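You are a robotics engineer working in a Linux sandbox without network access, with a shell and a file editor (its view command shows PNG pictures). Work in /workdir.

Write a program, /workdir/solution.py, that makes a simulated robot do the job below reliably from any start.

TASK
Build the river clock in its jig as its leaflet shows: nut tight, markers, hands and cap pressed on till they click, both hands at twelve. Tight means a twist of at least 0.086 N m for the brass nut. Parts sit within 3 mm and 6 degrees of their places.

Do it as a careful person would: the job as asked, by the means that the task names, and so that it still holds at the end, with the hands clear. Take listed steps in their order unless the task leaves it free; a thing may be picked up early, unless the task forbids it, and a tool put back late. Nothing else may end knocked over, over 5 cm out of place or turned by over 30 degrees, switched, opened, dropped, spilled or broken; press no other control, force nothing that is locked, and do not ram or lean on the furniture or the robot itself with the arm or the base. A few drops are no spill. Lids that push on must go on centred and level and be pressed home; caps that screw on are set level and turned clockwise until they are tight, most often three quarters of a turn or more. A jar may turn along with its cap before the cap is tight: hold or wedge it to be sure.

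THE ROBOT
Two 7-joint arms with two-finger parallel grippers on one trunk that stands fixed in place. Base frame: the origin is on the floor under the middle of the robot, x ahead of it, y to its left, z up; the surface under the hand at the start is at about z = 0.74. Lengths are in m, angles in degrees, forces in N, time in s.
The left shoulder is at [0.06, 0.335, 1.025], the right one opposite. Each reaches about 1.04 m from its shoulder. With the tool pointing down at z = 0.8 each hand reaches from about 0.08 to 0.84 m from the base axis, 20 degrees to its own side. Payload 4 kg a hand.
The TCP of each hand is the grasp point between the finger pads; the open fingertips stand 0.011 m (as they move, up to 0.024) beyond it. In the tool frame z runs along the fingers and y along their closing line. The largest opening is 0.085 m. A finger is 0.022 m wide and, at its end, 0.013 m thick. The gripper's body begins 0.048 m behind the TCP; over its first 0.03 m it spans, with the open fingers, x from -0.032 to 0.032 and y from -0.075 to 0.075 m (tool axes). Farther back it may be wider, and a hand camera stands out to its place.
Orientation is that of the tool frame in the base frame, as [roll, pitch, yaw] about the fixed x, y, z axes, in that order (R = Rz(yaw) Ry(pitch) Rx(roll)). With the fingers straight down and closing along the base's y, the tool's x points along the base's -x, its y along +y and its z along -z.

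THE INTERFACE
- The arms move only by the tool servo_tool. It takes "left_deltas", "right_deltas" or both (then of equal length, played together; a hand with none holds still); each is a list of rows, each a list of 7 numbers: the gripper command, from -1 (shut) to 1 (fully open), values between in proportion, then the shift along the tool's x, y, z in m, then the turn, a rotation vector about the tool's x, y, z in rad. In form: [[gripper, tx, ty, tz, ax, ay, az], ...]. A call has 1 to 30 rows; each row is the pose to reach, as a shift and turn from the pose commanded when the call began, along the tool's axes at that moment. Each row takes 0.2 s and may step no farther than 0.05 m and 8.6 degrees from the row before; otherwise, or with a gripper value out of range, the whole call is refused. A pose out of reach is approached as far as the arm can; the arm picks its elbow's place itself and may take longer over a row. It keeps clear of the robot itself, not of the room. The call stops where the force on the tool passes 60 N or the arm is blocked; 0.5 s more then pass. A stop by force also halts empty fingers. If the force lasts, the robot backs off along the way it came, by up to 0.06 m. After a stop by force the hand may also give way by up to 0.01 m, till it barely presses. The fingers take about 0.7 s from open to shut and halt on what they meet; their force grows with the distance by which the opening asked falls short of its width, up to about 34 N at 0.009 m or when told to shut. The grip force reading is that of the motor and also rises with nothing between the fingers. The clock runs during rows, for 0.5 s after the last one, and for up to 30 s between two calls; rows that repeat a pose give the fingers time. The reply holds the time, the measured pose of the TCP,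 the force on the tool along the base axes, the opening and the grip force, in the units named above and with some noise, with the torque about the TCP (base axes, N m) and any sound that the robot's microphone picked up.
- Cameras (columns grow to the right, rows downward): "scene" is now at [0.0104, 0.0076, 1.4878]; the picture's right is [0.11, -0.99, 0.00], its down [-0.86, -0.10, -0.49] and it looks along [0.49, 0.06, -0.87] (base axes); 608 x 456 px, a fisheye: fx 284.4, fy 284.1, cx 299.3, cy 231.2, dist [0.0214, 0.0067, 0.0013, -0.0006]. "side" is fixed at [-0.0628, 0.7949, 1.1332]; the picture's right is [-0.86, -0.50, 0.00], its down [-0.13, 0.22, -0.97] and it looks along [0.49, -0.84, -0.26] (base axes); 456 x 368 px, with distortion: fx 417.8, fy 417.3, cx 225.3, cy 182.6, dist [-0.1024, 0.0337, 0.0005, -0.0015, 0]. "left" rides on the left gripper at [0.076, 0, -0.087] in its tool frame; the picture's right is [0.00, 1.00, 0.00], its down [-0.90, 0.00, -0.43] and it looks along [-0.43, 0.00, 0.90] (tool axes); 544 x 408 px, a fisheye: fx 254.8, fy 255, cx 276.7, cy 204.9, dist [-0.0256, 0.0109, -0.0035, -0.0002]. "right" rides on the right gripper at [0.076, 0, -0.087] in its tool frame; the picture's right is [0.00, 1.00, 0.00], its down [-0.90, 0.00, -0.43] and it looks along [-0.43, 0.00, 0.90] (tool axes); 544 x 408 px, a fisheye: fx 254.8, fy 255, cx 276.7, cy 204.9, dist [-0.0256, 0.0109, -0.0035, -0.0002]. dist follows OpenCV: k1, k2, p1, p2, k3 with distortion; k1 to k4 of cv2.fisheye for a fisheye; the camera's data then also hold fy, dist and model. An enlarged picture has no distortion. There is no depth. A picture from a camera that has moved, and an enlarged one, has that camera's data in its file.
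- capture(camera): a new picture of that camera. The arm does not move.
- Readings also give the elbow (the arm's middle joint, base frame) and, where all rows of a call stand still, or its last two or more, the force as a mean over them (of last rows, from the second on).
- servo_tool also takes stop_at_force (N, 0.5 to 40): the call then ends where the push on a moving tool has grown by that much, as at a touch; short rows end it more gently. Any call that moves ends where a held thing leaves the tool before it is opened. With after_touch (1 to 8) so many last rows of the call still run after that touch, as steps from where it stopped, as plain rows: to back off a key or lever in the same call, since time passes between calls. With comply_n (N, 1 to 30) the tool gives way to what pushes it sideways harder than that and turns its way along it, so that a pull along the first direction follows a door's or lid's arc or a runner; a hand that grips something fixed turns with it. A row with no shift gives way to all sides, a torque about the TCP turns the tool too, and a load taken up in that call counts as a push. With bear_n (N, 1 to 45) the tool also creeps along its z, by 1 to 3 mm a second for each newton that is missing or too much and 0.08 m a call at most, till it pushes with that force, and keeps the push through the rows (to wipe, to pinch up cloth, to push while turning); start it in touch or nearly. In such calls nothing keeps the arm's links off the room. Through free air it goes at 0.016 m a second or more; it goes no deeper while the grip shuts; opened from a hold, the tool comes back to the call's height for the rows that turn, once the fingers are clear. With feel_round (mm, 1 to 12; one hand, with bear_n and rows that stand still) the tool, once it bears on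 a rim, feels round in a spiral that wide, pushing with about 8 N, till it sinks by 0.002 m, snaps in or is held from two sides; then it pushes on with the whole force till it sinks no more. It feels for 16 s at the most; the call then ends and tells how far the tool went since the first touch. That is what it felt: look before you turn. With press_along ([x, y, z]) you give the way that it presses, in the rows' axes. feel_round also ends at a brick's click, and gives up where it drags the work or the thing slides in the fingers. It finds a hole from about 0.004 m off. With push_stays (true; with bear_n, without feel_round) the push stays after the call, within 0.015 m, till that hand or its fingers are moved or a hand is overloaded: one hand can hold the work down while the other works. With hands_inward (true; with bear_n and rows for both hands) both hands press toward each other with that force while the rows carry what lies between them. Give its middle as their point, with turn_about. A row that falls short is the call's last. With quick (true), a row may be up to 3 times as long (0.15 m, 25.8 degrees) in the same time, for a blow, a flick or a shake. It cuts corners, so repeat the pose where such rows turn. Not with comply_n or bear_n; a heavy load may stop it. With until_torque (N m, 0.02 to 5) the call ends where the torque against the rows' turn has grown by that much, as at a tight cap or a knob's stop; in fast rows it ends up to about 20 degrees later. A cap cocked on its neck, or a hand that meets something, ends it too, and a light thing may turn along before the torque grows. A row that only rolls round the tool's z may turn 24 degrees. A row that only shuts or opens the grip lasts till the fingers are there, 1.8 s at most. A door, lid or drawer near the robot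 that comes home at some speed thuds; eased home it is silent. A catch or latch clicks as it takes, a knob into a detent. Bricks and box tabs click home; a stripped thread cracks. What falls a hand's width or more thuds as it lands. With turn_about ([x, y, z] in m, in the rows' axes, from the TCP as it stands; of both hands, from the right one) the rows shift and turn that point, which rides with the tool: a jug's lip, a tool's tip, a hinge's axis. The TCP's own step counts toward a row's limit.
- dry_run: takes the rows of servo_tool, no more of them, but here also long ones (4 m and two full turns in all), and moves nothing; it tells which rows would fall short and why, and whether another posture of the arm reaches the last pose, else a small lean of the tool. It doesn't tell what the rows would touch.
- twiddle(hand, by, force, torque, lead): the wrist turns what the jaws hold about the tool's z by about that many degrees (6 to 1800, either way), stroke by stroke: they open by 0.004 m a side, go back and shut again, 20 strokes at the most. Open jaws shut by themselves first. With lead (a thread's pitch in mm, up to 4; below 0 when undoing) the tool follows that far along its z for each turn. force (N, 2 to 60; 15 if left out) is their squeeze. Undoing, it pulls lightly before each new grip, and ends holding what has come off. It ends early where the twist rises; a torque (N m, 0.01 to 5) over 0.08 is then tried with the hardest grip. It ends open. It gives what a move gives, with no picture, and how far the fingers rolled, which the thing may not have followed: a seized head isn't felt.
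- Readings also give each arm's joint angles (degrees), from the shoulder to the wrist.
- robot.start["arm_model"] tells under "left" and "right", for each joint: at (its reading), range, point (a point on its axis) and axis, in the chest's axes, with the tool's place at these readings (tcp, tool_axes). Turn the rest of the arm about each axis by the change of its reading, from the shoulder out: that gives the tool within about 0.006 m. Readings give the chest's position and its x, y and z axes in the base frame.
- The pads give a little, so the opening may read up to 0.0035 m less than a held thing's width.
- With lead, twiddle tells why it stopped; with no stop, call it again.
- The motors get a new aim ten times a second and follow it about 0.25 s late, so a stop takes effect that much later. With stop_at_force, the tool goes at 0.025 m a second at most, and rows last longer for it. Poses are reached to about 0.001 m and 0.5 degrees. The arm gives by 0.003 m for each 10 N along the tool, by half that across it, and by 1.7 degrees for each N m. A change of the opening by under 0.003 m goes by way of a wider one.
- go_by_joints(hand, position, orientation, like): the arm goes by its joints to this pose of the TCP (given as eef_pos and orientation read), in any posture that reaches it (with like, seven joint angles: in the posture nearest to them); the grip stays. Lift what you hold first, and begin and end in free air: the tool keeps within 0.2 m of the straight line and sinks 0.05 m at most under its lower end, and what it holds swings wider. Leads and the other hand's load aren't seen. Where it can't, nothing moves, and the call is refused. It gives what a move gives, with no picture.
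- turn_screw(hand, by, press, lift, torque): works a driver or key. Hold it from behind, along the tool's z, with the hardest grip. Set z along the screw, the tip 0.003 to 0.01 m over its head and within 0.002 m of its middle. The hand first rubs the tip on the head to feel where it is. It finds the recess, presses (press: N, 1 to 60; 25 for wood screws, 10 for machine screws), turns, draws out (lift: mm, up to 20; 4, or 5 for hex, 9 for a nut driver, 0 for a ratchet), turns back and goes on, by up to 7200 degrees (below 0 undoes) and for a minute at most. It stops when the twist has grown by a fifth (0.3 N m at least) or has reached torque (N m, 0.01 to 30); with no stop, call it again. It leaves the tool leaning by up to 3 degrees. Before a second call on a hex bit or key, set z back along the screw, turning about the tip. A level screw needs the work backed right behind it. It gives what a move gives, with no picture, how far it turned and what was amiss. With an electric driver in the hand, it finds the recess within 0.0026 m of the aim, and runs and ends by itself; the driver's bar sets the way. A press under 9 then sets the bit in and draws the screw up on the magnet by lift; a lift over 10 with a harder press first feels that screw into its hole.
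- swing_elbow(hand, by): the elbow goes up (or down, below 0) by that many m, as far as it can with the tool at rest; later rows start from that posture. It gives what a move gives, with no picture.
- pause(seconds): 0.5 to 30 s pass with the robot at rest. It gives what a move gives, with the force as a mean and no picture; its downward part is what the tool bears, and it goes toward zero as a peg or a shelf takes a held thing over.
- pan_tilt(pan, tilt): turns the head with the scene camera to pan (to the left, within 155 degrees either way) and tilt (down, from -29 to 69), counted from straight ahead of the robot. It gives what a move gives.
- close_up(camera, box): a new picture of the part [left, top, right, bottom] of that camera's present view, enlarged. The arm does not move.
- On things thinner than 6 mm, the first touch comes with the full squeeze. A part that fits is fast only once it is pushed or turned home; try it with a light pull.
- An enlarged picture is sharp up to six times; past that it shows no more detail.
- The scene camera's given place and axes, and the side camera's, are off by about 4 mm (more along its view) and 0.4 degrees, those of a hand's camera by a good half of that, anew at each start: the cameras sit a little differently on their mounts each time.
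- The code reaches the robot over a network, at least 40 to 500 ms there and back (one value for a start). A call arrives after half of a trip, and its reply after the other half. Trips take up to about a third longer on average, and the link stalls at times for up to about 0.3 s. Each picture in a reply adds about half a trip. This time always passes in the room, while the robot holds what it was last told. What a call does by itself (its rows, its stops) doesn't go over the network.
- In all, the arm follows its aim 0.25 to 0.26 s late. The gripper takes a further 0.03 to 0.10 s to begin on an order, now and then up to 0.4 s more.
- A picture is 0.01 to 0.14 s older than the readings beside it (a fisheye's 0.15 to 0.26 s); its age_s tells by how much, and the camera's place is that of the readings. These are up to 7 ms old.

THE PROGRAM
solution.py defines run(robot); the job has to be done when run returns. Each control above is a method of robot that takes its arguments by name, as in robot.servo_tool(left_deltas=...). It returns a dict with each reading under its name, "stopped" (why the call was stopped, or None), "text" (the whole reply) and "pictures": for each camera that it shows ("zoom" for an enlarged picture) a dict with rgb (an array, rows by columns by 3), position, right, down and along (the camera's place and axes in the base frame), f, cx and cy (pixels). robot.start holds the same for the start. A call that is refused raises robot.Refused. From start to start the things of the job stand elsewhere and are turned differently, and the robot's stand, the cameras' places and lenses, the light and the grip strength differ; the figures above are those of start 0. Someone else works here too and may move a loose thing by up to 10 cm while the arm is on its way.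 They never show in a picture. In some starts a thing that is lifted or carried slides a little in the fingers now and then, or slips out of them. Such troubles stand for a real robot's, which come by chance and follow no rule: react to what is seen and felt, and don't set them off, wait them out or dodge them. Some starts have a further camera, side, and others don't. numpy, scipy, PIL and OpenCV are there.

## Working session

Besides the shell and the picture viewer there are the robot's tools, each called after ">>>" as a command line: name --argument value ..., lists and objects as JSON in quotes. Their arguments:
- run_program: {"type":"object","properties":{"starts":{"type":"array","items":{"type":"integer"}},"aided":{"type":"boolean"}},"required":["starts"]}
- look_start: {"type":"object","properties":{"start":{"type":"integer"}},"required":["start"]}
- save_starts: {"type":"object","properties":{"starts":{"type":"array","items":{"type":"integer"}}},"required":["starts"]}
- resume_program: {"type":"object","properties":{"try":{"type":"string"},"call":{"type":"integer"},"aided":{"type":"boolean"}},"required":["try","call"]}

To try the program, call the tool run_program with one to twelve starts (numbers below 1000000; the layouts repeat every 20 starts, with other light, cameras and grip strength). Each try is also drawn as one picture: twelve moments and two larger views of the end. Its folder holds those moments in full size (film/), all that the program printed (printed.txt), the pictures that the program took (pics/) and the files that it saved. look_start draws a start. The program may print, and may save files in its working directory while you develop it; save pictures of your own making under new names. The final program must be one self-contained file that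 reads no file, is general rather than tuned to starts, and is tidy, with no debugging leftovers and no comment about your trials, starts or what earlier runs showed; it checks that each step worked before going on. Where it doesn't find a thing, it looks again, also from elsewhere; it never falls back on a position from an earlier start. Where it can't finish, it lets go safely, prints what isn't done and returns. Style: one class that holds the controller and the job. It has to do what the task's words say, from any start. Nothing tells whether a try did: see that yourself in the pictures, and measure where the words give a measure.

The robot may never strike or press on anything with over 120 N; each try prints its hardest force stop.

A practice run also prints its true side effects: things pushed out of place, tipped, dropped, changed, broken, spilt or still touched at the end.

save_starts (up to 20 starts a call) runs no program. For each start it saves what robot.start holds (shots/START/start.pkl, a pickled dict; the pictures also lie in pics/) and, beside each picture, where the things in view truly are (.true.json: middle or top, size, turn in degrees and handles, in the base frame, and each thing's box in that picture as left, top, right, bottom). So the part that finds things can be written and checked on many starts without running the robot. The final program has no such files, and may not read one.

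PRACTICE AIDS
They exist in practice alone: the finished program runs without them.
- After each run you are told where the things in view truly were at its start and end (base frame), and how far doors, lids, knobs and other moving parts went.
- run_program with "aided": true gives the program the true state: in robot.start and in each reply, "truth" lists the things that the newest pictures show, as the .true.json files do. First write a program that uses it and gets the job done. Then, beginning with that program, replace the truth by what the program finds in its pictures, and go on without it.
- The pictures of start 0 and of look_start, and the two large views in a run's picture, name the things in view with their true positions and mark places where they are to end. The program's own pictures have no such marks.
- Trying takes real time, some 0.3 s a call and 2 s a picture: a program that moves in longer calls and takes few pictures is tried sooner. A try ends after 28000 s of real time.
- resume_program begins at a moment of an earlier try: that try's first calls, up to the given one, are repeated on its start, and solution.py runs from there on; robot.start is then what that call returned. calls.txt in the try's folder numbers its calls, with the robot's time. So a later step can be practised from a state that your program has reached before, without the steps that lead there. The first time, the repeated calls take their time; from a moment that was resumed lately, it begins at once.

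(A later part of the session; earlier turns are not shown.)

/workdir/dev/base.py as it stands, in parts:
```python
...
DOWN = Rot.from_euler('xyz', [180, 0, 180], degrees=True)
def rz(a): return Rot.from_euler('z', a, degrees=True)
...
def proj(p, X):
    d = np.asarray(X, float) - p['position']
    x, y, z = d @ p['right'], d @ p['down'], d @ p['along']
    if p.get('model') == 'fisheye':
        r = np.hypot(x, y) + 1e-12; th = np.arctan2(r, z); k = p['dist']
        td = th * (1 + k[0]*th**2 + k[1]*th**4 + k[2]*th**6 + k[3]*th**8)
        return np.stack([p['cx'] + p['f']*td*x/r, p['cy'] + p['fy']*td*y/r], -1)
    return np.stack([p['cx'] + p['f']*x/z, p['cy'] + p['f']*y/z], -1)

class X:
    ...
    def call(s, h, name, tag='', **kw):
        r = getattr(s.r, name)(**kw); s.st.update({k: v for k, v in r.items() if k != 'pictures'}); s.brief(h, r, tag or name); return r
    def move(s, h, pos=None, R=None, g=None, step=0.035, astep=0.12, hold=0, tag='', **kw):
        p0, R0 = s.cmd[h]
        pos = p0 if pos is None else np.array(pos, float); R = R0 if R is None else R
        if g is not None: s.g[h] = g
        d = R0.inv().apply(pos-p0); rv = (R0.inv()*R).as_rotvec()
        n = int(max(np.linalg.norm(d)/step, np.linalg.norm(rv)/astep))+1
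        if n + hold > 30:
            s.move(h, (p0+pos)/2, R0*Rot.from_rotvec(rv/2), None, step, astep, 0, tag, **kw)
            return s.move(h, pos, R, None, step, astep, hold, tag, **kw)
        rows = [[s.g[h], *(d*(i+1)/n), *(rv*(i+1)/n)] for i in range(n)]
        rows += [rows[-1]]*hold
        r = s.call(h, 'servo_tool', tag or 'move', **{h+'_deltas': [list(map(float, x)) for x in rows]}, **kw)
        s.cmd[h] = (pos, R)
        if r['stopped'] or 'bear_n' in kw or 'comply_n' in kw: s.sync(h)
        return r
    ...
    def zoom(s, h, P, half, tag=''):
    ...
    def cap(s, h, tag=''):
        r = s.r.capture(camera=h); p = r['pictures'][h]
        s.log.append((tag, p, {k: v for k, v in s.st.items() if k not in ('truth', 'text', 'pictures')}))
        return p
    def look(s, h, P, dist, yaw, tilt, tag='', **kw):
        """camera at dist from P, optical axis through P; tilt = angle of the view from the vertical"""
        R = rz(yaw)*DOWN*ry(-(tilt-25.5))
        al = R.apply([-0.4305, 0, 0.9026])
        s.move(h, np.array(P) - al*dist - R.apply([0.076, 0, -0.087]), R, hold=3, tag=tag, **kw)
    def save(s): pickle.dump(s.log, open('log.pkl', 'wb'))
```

```bash
cd /workdir; grep -v ^zoom runs/003_start0/printed.txt | cut -c1-330 | head -12; ls runs/003_start0 runs/003_start0/pics | head -20
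```

```text
move t 2.1 [0.448, 0.3473, 1.1006] [-179.9, 0.0, -180.0] F [-0.1, 0.1, 1.3] M [-0.01, 0.02, -0.01] op 0.0854 0.0 q [-27.7, 12.7, -31.8, 84.1, 6.6, 85.1, 175.9] None []
move t 5.5 [0.4768, 0.0653, 0.9499] [-179.9, -25.4, 179.8] F [0.0, -0.1, 0.1] M [-0.02, 0.01, 0.02] op 0.0851 0.2 q [24.7, 66.4, -55.9, 30.6, 29.1, 110.6, 125.5] None []
move t 8.3 [0.3737, 0.0636, 0.9372] [179.8, 9.4, -179.8] F [-0.1, 0.3, 0.2] M [0.02, 0.02, -0.03] op 0.0851 0.0 q [24.2, 39.2, -54.1, 89.6, 43.4, 67.8, 91.8] None []
move t 11.7 [0.4287, 0.0398, 0.9508] [179.8, -5.4, -120.1] F [0.4, -0.2, 0.2] M [-0.01, -0.02, -0.01] op 0.0851 0.1 q [16.7, 53.5, -68.0, 70.1, 46.5, 90.6, 162.3] None []
move t 13.9 [0.4422, 0.0393, 0.9505] [-180.0, -5.6, -92.9] F [1.3, -0.6, -1.2] M [0.02, 0.02, 0.01] op 0.0851 0.0 q [17.5, 75.4, -107.9, 69.8, 81.2, 116.9, 175.6] None ['right hand out of reach, approached as far as the arm can: row 5 (row 5: joint 6, 7 at its end (1 is at the shoulder); short by 0.004 m and 6.0 degrees)']
move t 15.1 [0.4415, 0.0391, 0.9504] [-180.0, -5.6, -93.0] F [-0.3, -0.4, -0.4] M [0.0, 0.0, 0.02] op 0.0851 0.0 q [17.7, 75.8, -108.8, 70.0, 81.9, 117.7, 175.3] None ['right hand out of reach, approached as far as the arm can: row 1 (row 1: joint 6, 7 at its end (1 is at the shoulder); short by 0.004 m and 7.0 degrees)']
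move t 18.6 [0.2762, 0.0572, 0.9991] [179.9, 0.7, -177.8] F [0.9, 1.1, -0.4] M [0.03, 0.03, -0.02] op 0.0851 0.0 q [17.7, 46.5, -84.8, 88.5, 46.9, 87.3, 79.0] None []
move t 20.8 [0.2415, -0.024, 0.8862] [179.6, -15.1, -177.6] F [-0.8, -0.1, -0.2] M [0.01, 0.0, -0.01] op 0.0851 0.0 q [4.2, 58.9, -85.9, 107.7, 45.9, 73.8, 78.6] None []
move t 23.8 [0.1645, -0.0274, 0.8684] [179.7, 19.8, -177.9] F [0.3, 0.1, -0.1] M [0.01, 0.0, 0.02] op 0.0851 0.0 q [41.2, 37.7, -69.9, 128.1, 62.9, 65.4, 31.0] None []
move t 28.3 [0.2283, 0.0443, 0.8671] [179.7, 19.5, 91.9] F [-0.2, -0.2, -0.4] M [0.0, -0.01, -0.01] op 0.0851 0.1 q [44.0, 47.7, -47.6, 89.7, 35.8, 79.5, -9.1] None []
move t 31.2 [0.232, -0.0314, 0.8872] [179.7, -15.7, 92.3] F [-0.5, -0.8, 0.1] M [-0.03, -0.01, -0.01] op 0.0851 0.1 q [-0.6, 26.2, -66.7, 129.8, 34.5, 29.2, 2.5] None []
move t 33.3 [0.1287, 0.0512, 0.9978] [179.7, -0.3, 92.1] F [-0.4, -0.5, -0.5] M [0.0, -0.04, -0.03] op 0.0851 0.1 q [34.7, 25.6, -64.6, 98.9, 24.8, 71.0, -13.3] None []
runs/003_start0:
calls.txt
film
film.png
log.pkl
pics
printed.txt
solution.py

runs/003_start0/pics:
000_left.json
000_left.png
000_right.json
000_right.png
000_scene.json
000_scene.png
000_side.json
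000_side.png
004_right.json
004_right.png
```

```bash
cd /workdir; sed -i "s/if r\['stopped'\] or 'bear_n' in kw/if r['stopped'] or 'out of reach' in r['text'] or 'bear_n' in kw/" dev/base.py
sed -i "s/        print('zoom', tag.*/        pass/" dev/base.py
cat > dev/e1.py <<'E'
def run(robot):
    x = X(robot)
    x.move('left', [0.45, 0.35, 1.10], rz(20)*DOWN)
    J = [0.445, 0.065, 0.78]
    T = [0.53, -0.15, 0.756]
    for yaw, tilt in [(0, 10), (0, 45), (-60, 25), (-120, 25), (-175, 25)]:
        x.look('right', J, 0.27, yaw, tilt)
        x.cap('right', f'jig{yaw}_{tilt}')
        x.zoom('right', J, 0.11, f'jigz{yaw}_{tilt}')
    x.move('right', [0.5, -0.15, 1.0], rz(-90)*DOWN)
    for yaw, tilt in [(-90, 15), (-90, 55), (0, 50), (0, 5)]:
        x.look('right', T, 0.22, yaw, tilt)
        x.cap('right', f'tray{yaw}_{tilt}')
        x.zoom('right', [0.53, -0.10, 0.756], 0.055, f'partsz{yaw}_{tilt}')
        x.zoom('right', [0.52, -0.22, 0.756], 0.055, f'handsz{yaw}_{tilt}')
    x.look('right', [0.375, -0.18, 0.76], 0.2, 0, 55)
    x.zoom('right', [0.375, -0.18, 0.76], 0.055, f'mark')
    M = [0.383, 0.292, 0.775]
    x.move('right', [0.45, -0.25, 1.0], DOWN)
    for yaw, tilt in [(0, 10), (60, 30), (22, 65)]:
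        x.look('left', M, 0.22, yaw, tilt)
        x.cap('left', f'mov{yaw}_{tilt}')
        x.zoom('left', M, 0.045, f'movz{yaw}_{tilt}')
    x.move('left', [0.45, 0.3, 1.0], rz(30)*DOWN)
    Dl = [0.568, 0.297, 0.808]
    for yaw, tilt in [(0, 10), (90, 25)]:
        x.look('left', Dl, 0.27, yaw, tilt)
        x.zoom('left', Dl, 0.1, f'dial{yaw}_{tilt}')
    x.save()
E
cat dev/base.py dev/e1.py > solution.py
```

```text
(no output)
```

>>> run_program --starts '[0]'

```text
start 0: the program ran to its end; ended at 59 s after 50 calls; force stops 0; side effects: none; picture: runs/004_start0/film.png
truly, at the start (base frame, m): clock movement middle [0.383, 0.292, 0.772], turned -68.0 degrees; river dial middle [0.568, 0.297, 0.799], turned -113.0 degrees; rubber washer middle [0.561, -0.071, 0.757], turned -88.0 degrees; steel washer middle [0.497, -0.073, 0.757], turned -88.0 degrees; brass hour marker middle [0.352, -0.143, 0.755], turned -88.0 degrees; maple hour marker middle [0.353, -0.181, 0.755], turned -88.0 degrees; maple hour marker middle [0.354, -0.219, 0.755], turned -88.0 degrees; brass hour marker middle [0.356, -0.257, 0.755], turned -88.0 degrees; maple hour marker middle [0.357, -0.295, 0.755], turned -88.0 degrees; maple hour marker middle [0.358, -0.333, 0.755], turned -88.0 degrees; brass hour marker middle [0.394, -0.141, 0.755], turned -88.0 degrees; maple hour marker middle [0.395, -0.179, 0.755], turned -88.0 degrees; maple hour marker middle [0.396, -0.217, 0.755], turned -88.0 degrees; brass hour marker middle [0.397, -0.255, 0.755], turned -88.0 degrees; maple hour marker middle [0.399, -0.293, 0.755], turned -88.0 degrees; maple hour marker middle [0.4, -0.331, 0.755], turned -88.0 degrees
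truly, at the end (base frame, m): clock movement middle [0.383, 0.292, 0.772], turned -68.0 degrees; river dial middle [0.568, 0.297, 0.799], turned -113.0 degrees; rubber washer middle [0.561, -0.071, 0.757], turned -88.0 degrees; steel washer middle [0.497, -0.073, 0.757], turned -88.0 degrees; brass hour marker middle [0.352, -0.143, 0.755], turned -88.0 degrees; maple hour marker middle [0.353, -0.181, 0.755], turned -88.0 degrees; maple hour marker middle [0.354, -0.219, 0.755], turned -88.0 degrees; brass hour marker middle [0.356, -0.257, 0.755], turned -88.0 degrees; maple hour marker middle [0.357, -0.295, 0.755], turned -88.0 degrees; maple hour marker middle [0.358, -0.333, 0.755], turned -88.0 degrees; brass hour marker middle [0.394, -0.141, 0.755], turned -88.0 degrees; maple hour marker middle [0.395, -0.179, 0.755], turned -88.0 degrees; maple hour marker middle [0.396, -0.217, 0.755], turned -88.0 degrees; brass hour marker middle [0.397, -0.255, 0.755], turned -88.0 degrees; maple hour marker middle [0.399, -0.293, 0.755], turned -88.0 degrees; maple hour marker middle [0.4, -0.331, 0.755], turned -88.0 degrees
one []
move t 21.7 [0.4991, -0.1506, 1.0016] [179.8, -0.3, 90.4] F [-0.1, 0.5, -0.8] M [-0.01, -0.01, 0.03] op 0.0851 0.0 q [-2.3, 29.5, -39.2, 82.8, 18.7, 74.0, 52.1] None []
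move t 23.7 [0.5291, -0.1509, 0.8691] [180.0, -10.2, 90.1] F [-0.2, -0.2, 0.4] M [-0.02, 0.0, 0.04] op 0.0851 0.0 q [-8.6, 41.2, -38.3, 92.7, 18.9, 50.5, 57.1] None []
move t 26.6 [0.531, -0.0779, 0.8445] [-179.9, 29.7, 90.0] F [0.3, -0.4, 0.6] M [0.02, -0.01, -0.02] op 0.0851 0.1 q [32.5, 56.9, -18.2, 62.7, 35.2, 86.8, 34.3] None []
move t 31.2 [0.4651, -0.15, 0.8503] [179.9, 24.4, -180.0] F [0.4, 0.2, -0.3] M [0.05, 0.0, 0.01] op 0.0851 0.0 q [8.9, 29.0, -31.8, 125.2, 76.4, 29.2, 76.4] None []
move t 34.5 [0.5512, -0.1515, 0.8676] [179.9, -20.6, -179.9] F [-0.1, -0.8, 0.3] M [0.01, 0.03, -0.01] op 0.0851 0.1 q [-2.6, 62.4, -51.6, 58.3, 32.3, 92.7, 140.5] None []
move t 38.3 [0.3443, -0.1773, 0.8399] [180.0, 24.4, 179.9] F [0.2, -1.2, 0.0] M [0.04, 0.02, -0.02] op 0.0851 0.1 q [12.3, 23.9, -40.3, 144.8, 93.0, 33.0, 44.0] None ['right hand out of reach, approached as far as the arm can: row 8 (row 8: joint 4 at its end (1 is at the shoulder); short by 0.023 m and 5.0 degrees)']
move t 41.0 [0.4459, -0.2482, 0.998] [179.6, 0.3, -179.8] F [-0.5, 0.3, -0.4] M [0.0, 0.02, 0.04] op 0.0851 0.0 q [-37.1, 33.6, -76.7, 97.6, 33.6, 75.8, 134.3] None []
move t 43.6 [0.3935, 0.2916, 0.8871] [179.9, -15.5, -179.8] F [-0.4, -1.1, 0.7] M [-0.04, -0.02, -0.02] op 0.0854 0.0 q [-14.5, 29.8, -28.1, 105.8, 11.7, 63.4, 160.9] None []
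move t 47.2 [0.3688, 0.2678, 0.8861] [180.0, 4.4, -120.0] F [-0.4, 0.9, 0.5] M [-0.01, -0.01, -0.01] op 0.0854 0.2 q [3.8, 15.0, -13.9, 124.8, 12.3, 40.3, 93.3] None []
move t 49.4 [0.3313, 0.2634, 0.865] [-176.7, 24.5, -140.5] F [-0.1, 0.2, -0.1] M [-0.02, 0.0, 0.05] op 0.0854 0.0 q [35.1, 12.4, -5.3, 145.1, 61.6, 28.2, 44.5] None ['left hand out of reach, approached as far as the arm can: row 5 (row 5: joint 4 at its end (1 is at the shoulder); short by 0.003 m and 2.0 degrees)']
move t 52.3 [0.4506, 0.2986, 1.0011] [179.9, 0.3, -150.1] F [1.0, 0.4, 0.3] M [0.01, 0.02, -0.03] op 0.0854 0.1 q [-20.2, 16.9, -32.2, 98.1, 9.8, 67.7, 135.6] None []
move t 54.5 [0.5671, 0.2958, 0.9709] [179.9, -15.4, 179.8] F [0.0, -0.4, -0.3] M [-0.03, 0.0, 0.0] op 0.0854 0.2 q [-11.3, 46.4, -34.0, 59.0, 19.7, 95.5, 162.6] None []
move t 58.7 [0.5685, 0.2585, 0.9657] [-179.8, -0.2, -90.1] F [0.2, 0.6, 0.6] M [0.0, 0.02, -0.02] op 0.0854 0.1 q [-0.5, 32.1, -14.1, 79.0, 7.8, 69.7, 76.1] None []
```

```bash
cd /workdir; cat > dev/mont.py <<'E'
import sys, pickle, numpy as np, cv2
def montage(ims, out, cols=3, size=None, labels=None):
    ims=[np.ascontiguousarray(i) for i in ims]
    if size: ims=[cv2.resize(i,(size,int(size*i.shape[0]/i.shape[1])),interpolation=cv2.INTER_AREA) for i in ims]
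    H=max(i.shape[0] for i in ims); W=max(i.shape[1] for i in ims)
    rows=(len(ims)+cols-1)//cols
    M=np.zeros((rows*H,cols*W,3),np.uint8)
    for k,i in enumerate(ims):
        y,x=k//cols*H,k%cols*W
        M[y:y+i.shape[0],x:x+i.shape[1]]=i if i.ndim==3 else i[...,None]
        if labels: cv2.putText(M,str(labels[k]),(x+3,y+14),0,0.5,(255,255,0),1)
    cv2.imwrite(out,M[...,::-1])
if __name__=='__main__':
    log=pickle.load(open(sys.argv[1],'rb'))
    sel=[(i,t,p) for i,(t,p,_) in enumerate(log) if any(t.startswith(s) for s in sys.argv[2].split(','))]
    montage([p['rgb'] for _,t,p in sel],'/tmp/m.png',int(sys.argv[3]) if len(sys.argv)>3 else 3,int(sys.argv[4]) if len(sys.argv)>4 else None,[f'{i} {t}' for i,t,p in sel])
E
python3 dev/mont.py runs/004_start0/log.pkl jigz,dial0; cp /tmp/m.png /tmp/m1.png; python3 dev/mont.py runs/004_start0/log.pkl partsz,handsz,mark; cp /tmp/m.png /tmp/m2.png;  python3 dev/mont.py runs/004_start0/log.pkl movz
```

```text
(no output)
```

View /tmp/m1.png

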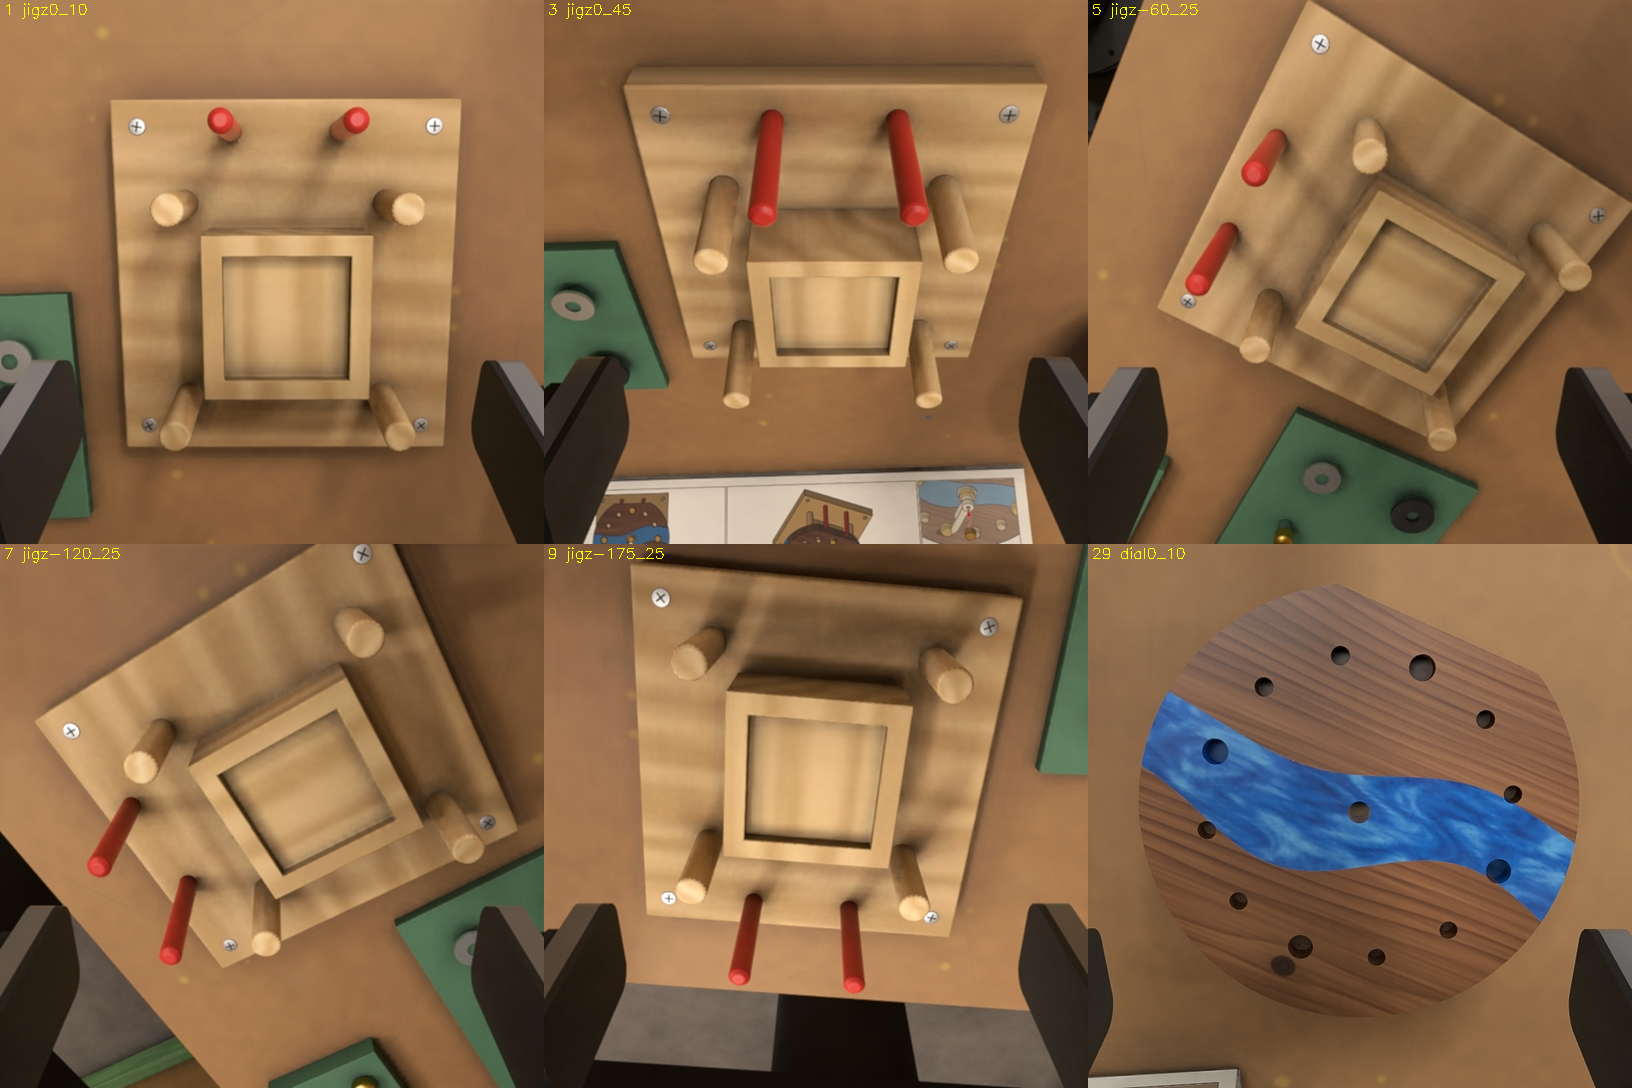

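View /tmp/m2.png

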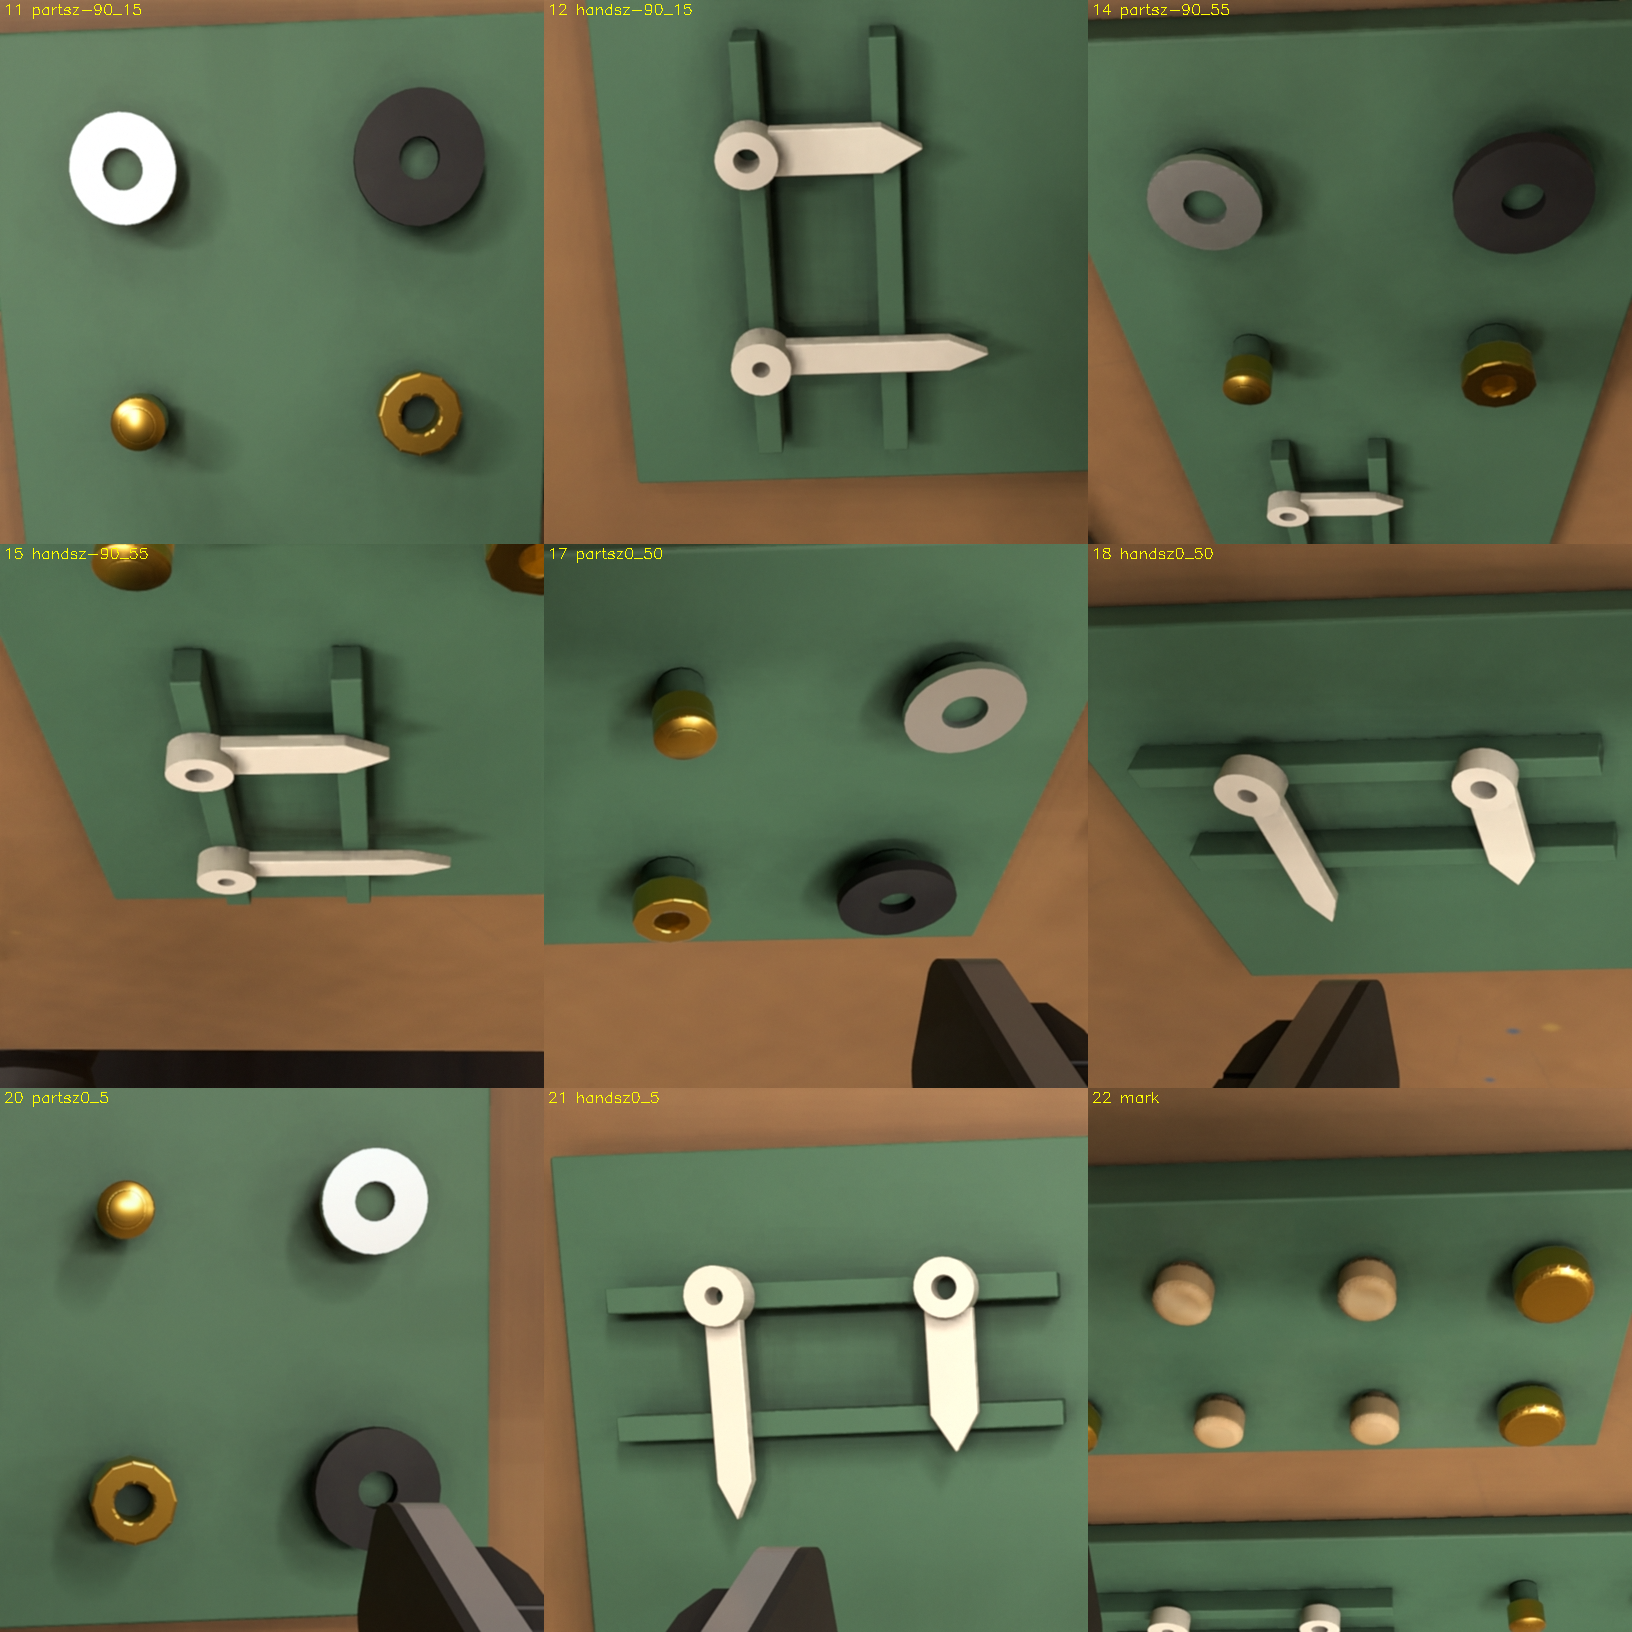

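View /tmp/m.png

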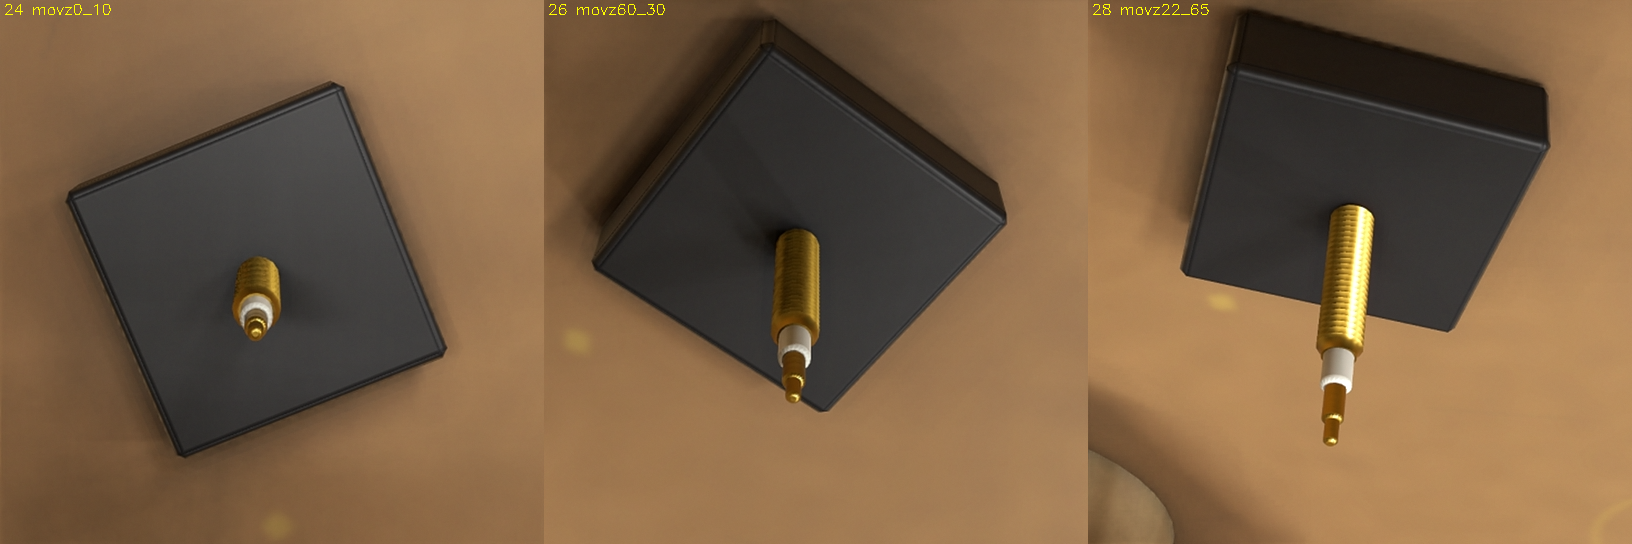

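```bash
cd /workdir; cat > dev/ba0.py <<'E'
import pickle, numpy as np, sys
sys.path.insert(0,'dev')
from base import *
from scipy.optimize import least_squares
log=pickle.load(open('runs/004_start0/log.pkl','rb'))
# n = near, f= far ; r = -y, l = +y
obs={1:((0,0),dict(snr=(137,126),snl=(434,125),sfr=(149,425),sfl=(421,425),rr=(220,120),rl=(357,119),pnr=(167,209),pnl=(408,208),pfr=(175,436),pfl=(400,436),
 onr=(201,236),onl=(373,235),ofr=(205,399),ofl=(370,399),inr=(222,256),inl=(352,256),ifr=(224,380),ifl=(350,380),cnr=(111,99),cnl=(461,99),cfr=(126,447),cfl=(443,446))),
3:((544,0),dict(snr=(660,115),snl=(1009,114),sfr=(710,345),sfl=(950,345),rr=(762,214),rl=(914,213),pnr=(710,260),pnl=(961,259),pfr=(736,400),pfl=(928,400),
 onr=(747,263),onl=(921,261),ofr=(759,366),ofl=(905,366),inr=(769,277),inl=(899,276),ifr=(777,356),ifl=(888,356),cnr=(624,86),cnl=(1047,85),cfr=(693,357),cfl=(969,356))),
5:((1088,0),dict(snl=(1320,44),snr=(1188,301),sfl=(1597,215),rl=(1254,172),rr=(1197,284),pnl=(1370,156),pnr=(1255,349),pfl=(1575,275),pfr=(1441,438),
 onl=(1381,190),onr=(1296,327),ofl=(1524,271),ofr=(1435,393),inl=(1387,219),inr=(1323,321),ifl=(1495,281),ifr=(1428,374),cnr=(1158,307))),
7:((0,544),dict(snl=(71,731),sfl=(362,553),snr=(230,945),sfr=(487,822),rl=(99,866),rr=(170,955),pnl=(141,766),pfl=(365,639),pnr=(266,943),pfr=(468,848),
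 onl=(190,767),ofl=(345,681),onr=(277,899),ofr=(423,826),inl=(218,775),ifl=(336,709),inr=(284,876),ifr=(396,819),cnl=(36,721),cnr=(223,968))),
9:((544,544),dict(sfl=(660,597),sfr=(988,627),snl=(669,898),snr=(931,917),rl=(739,976),rr=(854,984),pfl=(689,662),pfr=(954,685),pnl=(691,890),pnr=(914,908),
 ofl=(727,690),ofr=(912,706),onl=(723,856),onr=(889,867),ifl=(748,714),ifr=(888,726),inl=(744,839),inr=(872,848),cfr=(1022,598),cnl=(647,914),cnr=(948,936)))}
names=sorted({n for _,o in obs.values() for n in o})
def corr(p,c):
    A=np.array([p['right'],p['down'],p['along']]).T
    q=dict(p); q['position']=p['position']+A@c[:3]
    q['right'],q['down'],q['along']=(A@Rot.from_rotvec(c[3:6]).as_matrix()).T
    return q
def res(x):
    P=x[6:].reshape(-1,3); r=[]
    for i,(off,o) in obs.items():
        q=corr(log[i][1],x[:6])
        for n,uv in o.items(): r+=list(proj(q,P[names.index(n)])-(np.array(uv)-off))
    return np.r_[r,x[:3]/0.003*0.5,x[3:6]/0.005*.5]
x0=np.r_[np.zeros(6),np.tile([0.445,0.065,0.78],len(names))]
s=least_squares(res,x0); c=s.x[:6]; P=s.x[6:].reshape(-1,3)
print('rms',np.sqrt(np.mean(s.fun**2)),'cam',c[:3]*1e3,np.degrees(c[3:]))
print('sd',np.sqrt(np.diag(np.linalg.inv(s.jac.T@s.jac)))[:6]*.6*1e3)
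d=dict(zip(names,P)); C=np.mean([d[k] for k in('inr','inl','ifr','ifl')],0); print(C)
u=d['sfr']+d['sfl']-d['snr']-d['snl']; a=np.arctan2(u[1],u[0]); print(np.degrees(a))
for n in names: print(n,np.round((Rot.from_euler('z',-a).apply(d[n]-[*C[:2],0.74]))*1e3,1))
for i in obs:
    p=corr(log[i][1],c); st=log[i][2]; R=Rot.from_euler('xyz',st['right_orientation'],degrees=True)
    print(np.round(R.inv().apply(log[i][1]['position']-st['right_eef_pos'])*1e3,2),np.round(R.inv().apply(p['position']-st['right_eef_pos'])*1e3,2),np.round(R.inv().apply(p['along']),4),np.round(R.inv().apply(p['right']),4))
np.save('/tmp/c_right.npy',c)
E
python3 dev/ba0.py
```

```text
rms 1.1616398538679387 cam [-1.5575777   1.36874194 -2.88062717] [-0.03092802 -0.01359278 -0.19137768]
sd [0.44210695 0.33753275 3.49077696 1.18283398 1.64398608 2.88235338]
[0.46406746 0.0704807  0.79570436]
0.31200478560619255
cfl [79.3 84.1 17.1]
cfr [ 78.3 -83.9  18.2]
cnl [-98.4  83.6  18.4]
cnr [-98.8 -83.3  18.6]
ifl [28.1 28.3 56. ]
ifr [ 28.3 -28.1  55.8]
inl [-28.2  28.3  55.6]
inr [-28.2 -28.5  55.5]
ofl [36.7 37.4 55.9]
ofr [ 37.3 -36.9  55.4]
onl [-37.   37.2  55.3]
onr [-37.1 -37.3  55.8]
pfl [49.4 49.6 68.1]
pfr [ 49.1 -49.3  67.7]
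pnl [-49.5  49.6  67. ]
pnr [-49.9 -49.5  67.5]
rl [-84.1  25.8  80.4]
rr [-84.1 -25.8  80.6]
sfl [66.4 71.4 19.4]
sfr [ 65.8 -71.4  19. ]
snl [-86.1  71.3  19.4]
snr [-86.4 -71.3  19.5]
[ 76.21   0.46 -86.88] [ 76.21  -1.1  -90.07] [-4.290e-01  9.000e-04  9.033e-01] [ 1.9e-03  1.0e+00 -2.0e-04]
[ 74.19  -1.22 -87.38] [ 74.18  -2.77 -90.57] [-0.43   -0.      0.9028] [0.0044 1.     0.0021]
[ 76.85   0.65 -86.43] [ 76.85  -0.91 -89.62] [-4.299e-01 -9.000e-04  9.029e-01] [0.0018 1.     0.002 ]
[ 75.62   0.21 -86.04] [ 75.63  -1.35 -89.23] [-4.333e-01  5.000e-04  9.012e-01] [0.0043 1.     0.0015]
[ 73.7   -1.08 -87.36] [ 73.7   -2.64 -90.55] [-0.4312 -0.      0.9022] [0.0023 1.     0.0011]
```

```bash
cd /workdir; cat > dev/e2.py <<'E'
def run(robot):
    x = X(robot)
    x.move('left', [0.45, 0.35, 1.10], rz(20)*DOWN)
    h='right'
    def cam(p): print('   cam', p['position'], p['along'], p['right'], p['age_s'])
    x.move(h, [0.46, 0.0, 0.92], DOWN)
    for i in range(3):
        r = robot.capture(camera=h); print(list(r.keys()), r['text'][:80]); cam(r['pictures'][h])
        x.call(h, 'pause', seconds=0.5)
    x.move(h, [0.46, 0.07, 0.90], rz(-60)*DOWN, hold=3)
    for i in range(3):
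        r = robot.close_up(camera=h, box=[200,150,300,250]); cam(r['pictures']['zoom'])
        x.call(h, 'pause', seconds=0.5)
    # fingers at several openings
    for g in (0.5, 0, -0.4, -0.7, -1):
        x.move(h, g=g, hold=2); x.cap(h, f'fing{g}')
    x.move(h, [0.464, 0.0705, 0.86], DOWN, hold=2)
    # touches with shut fingers
    def touch(px, py, z0, tag):
        x.move(h, [x.cmd[h][0][0], x.cmd[h][0][1], 0.88]); x.move(h, [px, py, 0.88]); x.move(h, [px, py, z0], hold=1)
        x.move(h, [px, py, z0-0.03], step=0.002, stop_at_force=3, tag='TOUCH '+tag)
        x.call(h, 'pause', seconds=0.5)
    touch(0.464, 0.0705, 0.825, 'pocket floor')
    touch(0.464-0.033, 0.0705, 0.83, 'rim')
    touch(0.464+0.0494, 0.0705-0.0494, 0.84, 'post')
    touch(0.60, 0.05, 0.78, 'table')
    x.move(h, [0.6, 0.05, 0.9])
    x.save()
E
cat dev/base.py dev/e2.py > solution.py
```

```text
(no output)
```

>>> run_program --starts '[0]'

```text
start 0: the program ran to its end; ended at 55 s after 47 calls; force stops 0; side effects: none; picture: runs/005_start0/film.png
truly, at the start (base frame, m): clock movement middle [0.383, 0.292, 0.772], turned -68.0 degrees; river dial middle [0.568, 0.297, 0.799], turned -113.0 degrees; rubber washer middle [0.561, -0.071, 0.757], turned -88.0 degrees; steel washer middle [0.497, -0.073, 0.757], turned -88.0 degrees; brass hour marker middle [0.352, -0.143, 0.755], turned -88.0 degrees; maple hour marker middle [0.353, -0.181, 0.755], turned -88.0 degrees; maple hour marker middle [0.354, -0.219, 0.755], turned -88.0 degrees; brass hour marker middle [0.356, -0.257, 0.755], turned -88.0 degrees; maple hour marker middle [0.357, -0.295, 0.755], turned -88.0 degrees; maple hour marker middle [0.358, -0.333, 0.755], turned -88.0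 degrees; brass hour marker middle [0.394, -0.141, 0.755], turned -88.0 degrees; maple hour marker middle [0.395, -0.179, 0.755], turned -88.0 degrees; maple hour marker middle [0.396, -0.217, 0.755], turned -88.0 degrees; brass hour marker middle [0.397, -0.255, 0.755], turned -88.0 degrees; maple hour marker middle [0.399, -0.293, 0.755], turned -88.0 degrees; maple hour marker middle [0.4, -0.331, 0.755], turned -88.0 degrees
truly, at the end (base frame, m): clock movement middle [0.383, 0.292, 0.772], turned -68.0 degrees; river dial middle [0.568, 0.297, 0.799], turned -113.0 degrees; rubber washer middle [0.561, -0.071, 0.757], turned -88.0 degrees; steel washer middle [0.497, -0.073, 0.757], turned -88.0 degrees; brass hour marker middle [0.352, -0.143, 0.755], turned -88.0 degrees; maple hour marker middle [0.353, -0.181, 0.755], turned -88.0 degrees; maple hour marker middle [0.354, -0.219, 0.755], turned -88.0 degrees; brass hour marker middle [0.356, -0.257, 0.755], turned -88.0 degrees; maple hour marker middle [0.357, -0.295, 0.755], turned -88.0 degrees; maple hour marker middle [0.358, -0.333, 0.755], turned -88.0 degrees; brass hour marker middle [0.394, -0.141, 0.755], turned -88.0 degrees; maple hour marker middle [0.395, -0.179, 0.755], turned -88.0 degrees; maple hour marker middle [0.396, -0.217, 0.755], turned -88.0 degrees; brass hour marker middle [0.397, -0.255, 0.755], turned -88.0 degrees; maple hour marker middle [0.399, -0.293, 0.755], turned -88.0 degrees; maple hour marker middle [0.4, -0.331, 0.755], turned -88.0 degrees
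, 100.0] None []
move t 40.0 [0.4277, 0.0706, 0.881] [179.9, 0.0, 180.0] F [-0.1, -0.4, -0.6] M [0.04, 0.0, 0.0] op 0.0 25.3 q [20.8, 51.6, -53.6, 78.5, 41.9, 70.5, 102.5] None []
move t 41.2 [0.5101, 0.019, 0.8807] [-180.0, -0.2, -179.8] F [-0.4, 0.1, -0.1] M [-0.06, -0.03, 0.0] op 0.0 25.1 q [13.3, 54.4, -53.1, 71.7, 42.4, 73.7, 114.5] None []
move t 42.4 [0.5133, 0.0202, 0.8414] [179.9, -0.1, -180.0] F [-0.5, -0.2, 0.6] M [0.01, 0.03, 0.02] op 0.0 25.7 q [13.8, 57.0, -51.2, 74.1, 44.3, 69.2, 113.0] None []
TOUCH post t 44.5 [0.5124, 0.0216, 0.8314] [179.9, -0.1, -180.0] F [0.3, 0.1, 0.2] M [-0.02, -0.03, 0.0] op 0.0 25.3 q [14.1, 57.7, -50.7, 74.4, 44.7, 68.2, 112.6] stopped in row 8 (right hand): the force on the tool changed by as much as was asked; the commanded pose now lies on the row's line, as far along as the tool got ["stopped in row 8 (right hand): the force on the tool changed by as much as was asked; the commanded pose now lies on the row's line, as far along as the tool got"]
pause t 45.6 [0.5124, 0.0216, 0.8314] [179.9, -0.1, -180.0] F [-0.1, 0.6, -0.5] M [0.01, 0.01, -0.02] op 0.0 25.4 q [14.0, 57.7, -50.7, 74.4, 44.7, 68.2, 112.6] None []
move t 46.6 [0.5121, 0.0204, 0.8817] [179.8, -0.1, -180.0] F [-0.3, 0.4, -0.7] M [0.01, 0.0, 0.0] op 0.0 25.4 q [13.8, 54.0, -52.4, 71.5, 41.9, 73.6, 114.6] None []
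move t 47.8 [0.6011, 0.049, 0.882] [180.0, -0.2, -180.0] F [-0.2, 0.2, 0.2] M [-0.05, -0.04, 0.02] op 0.0 24.9 q [20.9, 64.1, -49.4, 43.3, 43.0, 85.4, 127.7] None []
move t 49.2 [0.6006, 0.0502, 0.7809] [-180.0, 0.0, 179.9] F [-0.9, 0.6, -0.5] M [-0.01, -0.01, 0.0] op 0.0 25.3 q [19.7, 70.4, -47.9, 50.2, 46.5, 74.3, 124.1] None []
TOUCH table t 52.1 [0.6003, 0.0491, 0.765] [-180.0, 0.0, 179.9] F [-0.7, 0.2, 0.8] M [0.0, 0.0, -0.03] op 0.0 25.3 q [19.5, 71.5, -47.3, 50.9, 46.8, 72.6, 123.8] stopped in row 11 (right hand): the force on the tool changed by as much as was asked; the commanded pose now lies on the row's line, as far along as the tool got ["stopped in row 11 (right hand): the force on the tool changed by as much as was asked; the commanded pose now lies on the row's line, as far along as the tool got"]
pause t 53.2 [0.6003, 0.0494, 0.765] [-180.0, 0.0, 179.9] F [-0.8, 0.2, 0.2] M [-0.03, -0.02, -0.02] op 0.0 25.3 q [19.6, 71.5, -47.3, 50.9, 46.9, 72.6, 123.8] None []
move t 54.6 [0.5977, 0.0508, 0.8994] [179.9, 0.0, -180.0] F [0.3, -0.1, -0.3] M [0.02, 0.02, 0.03] op 0.0 25.1 q [21.8, 62.9, -48.8, 41.8, 42.1, 87.0, 128.2] None []
```

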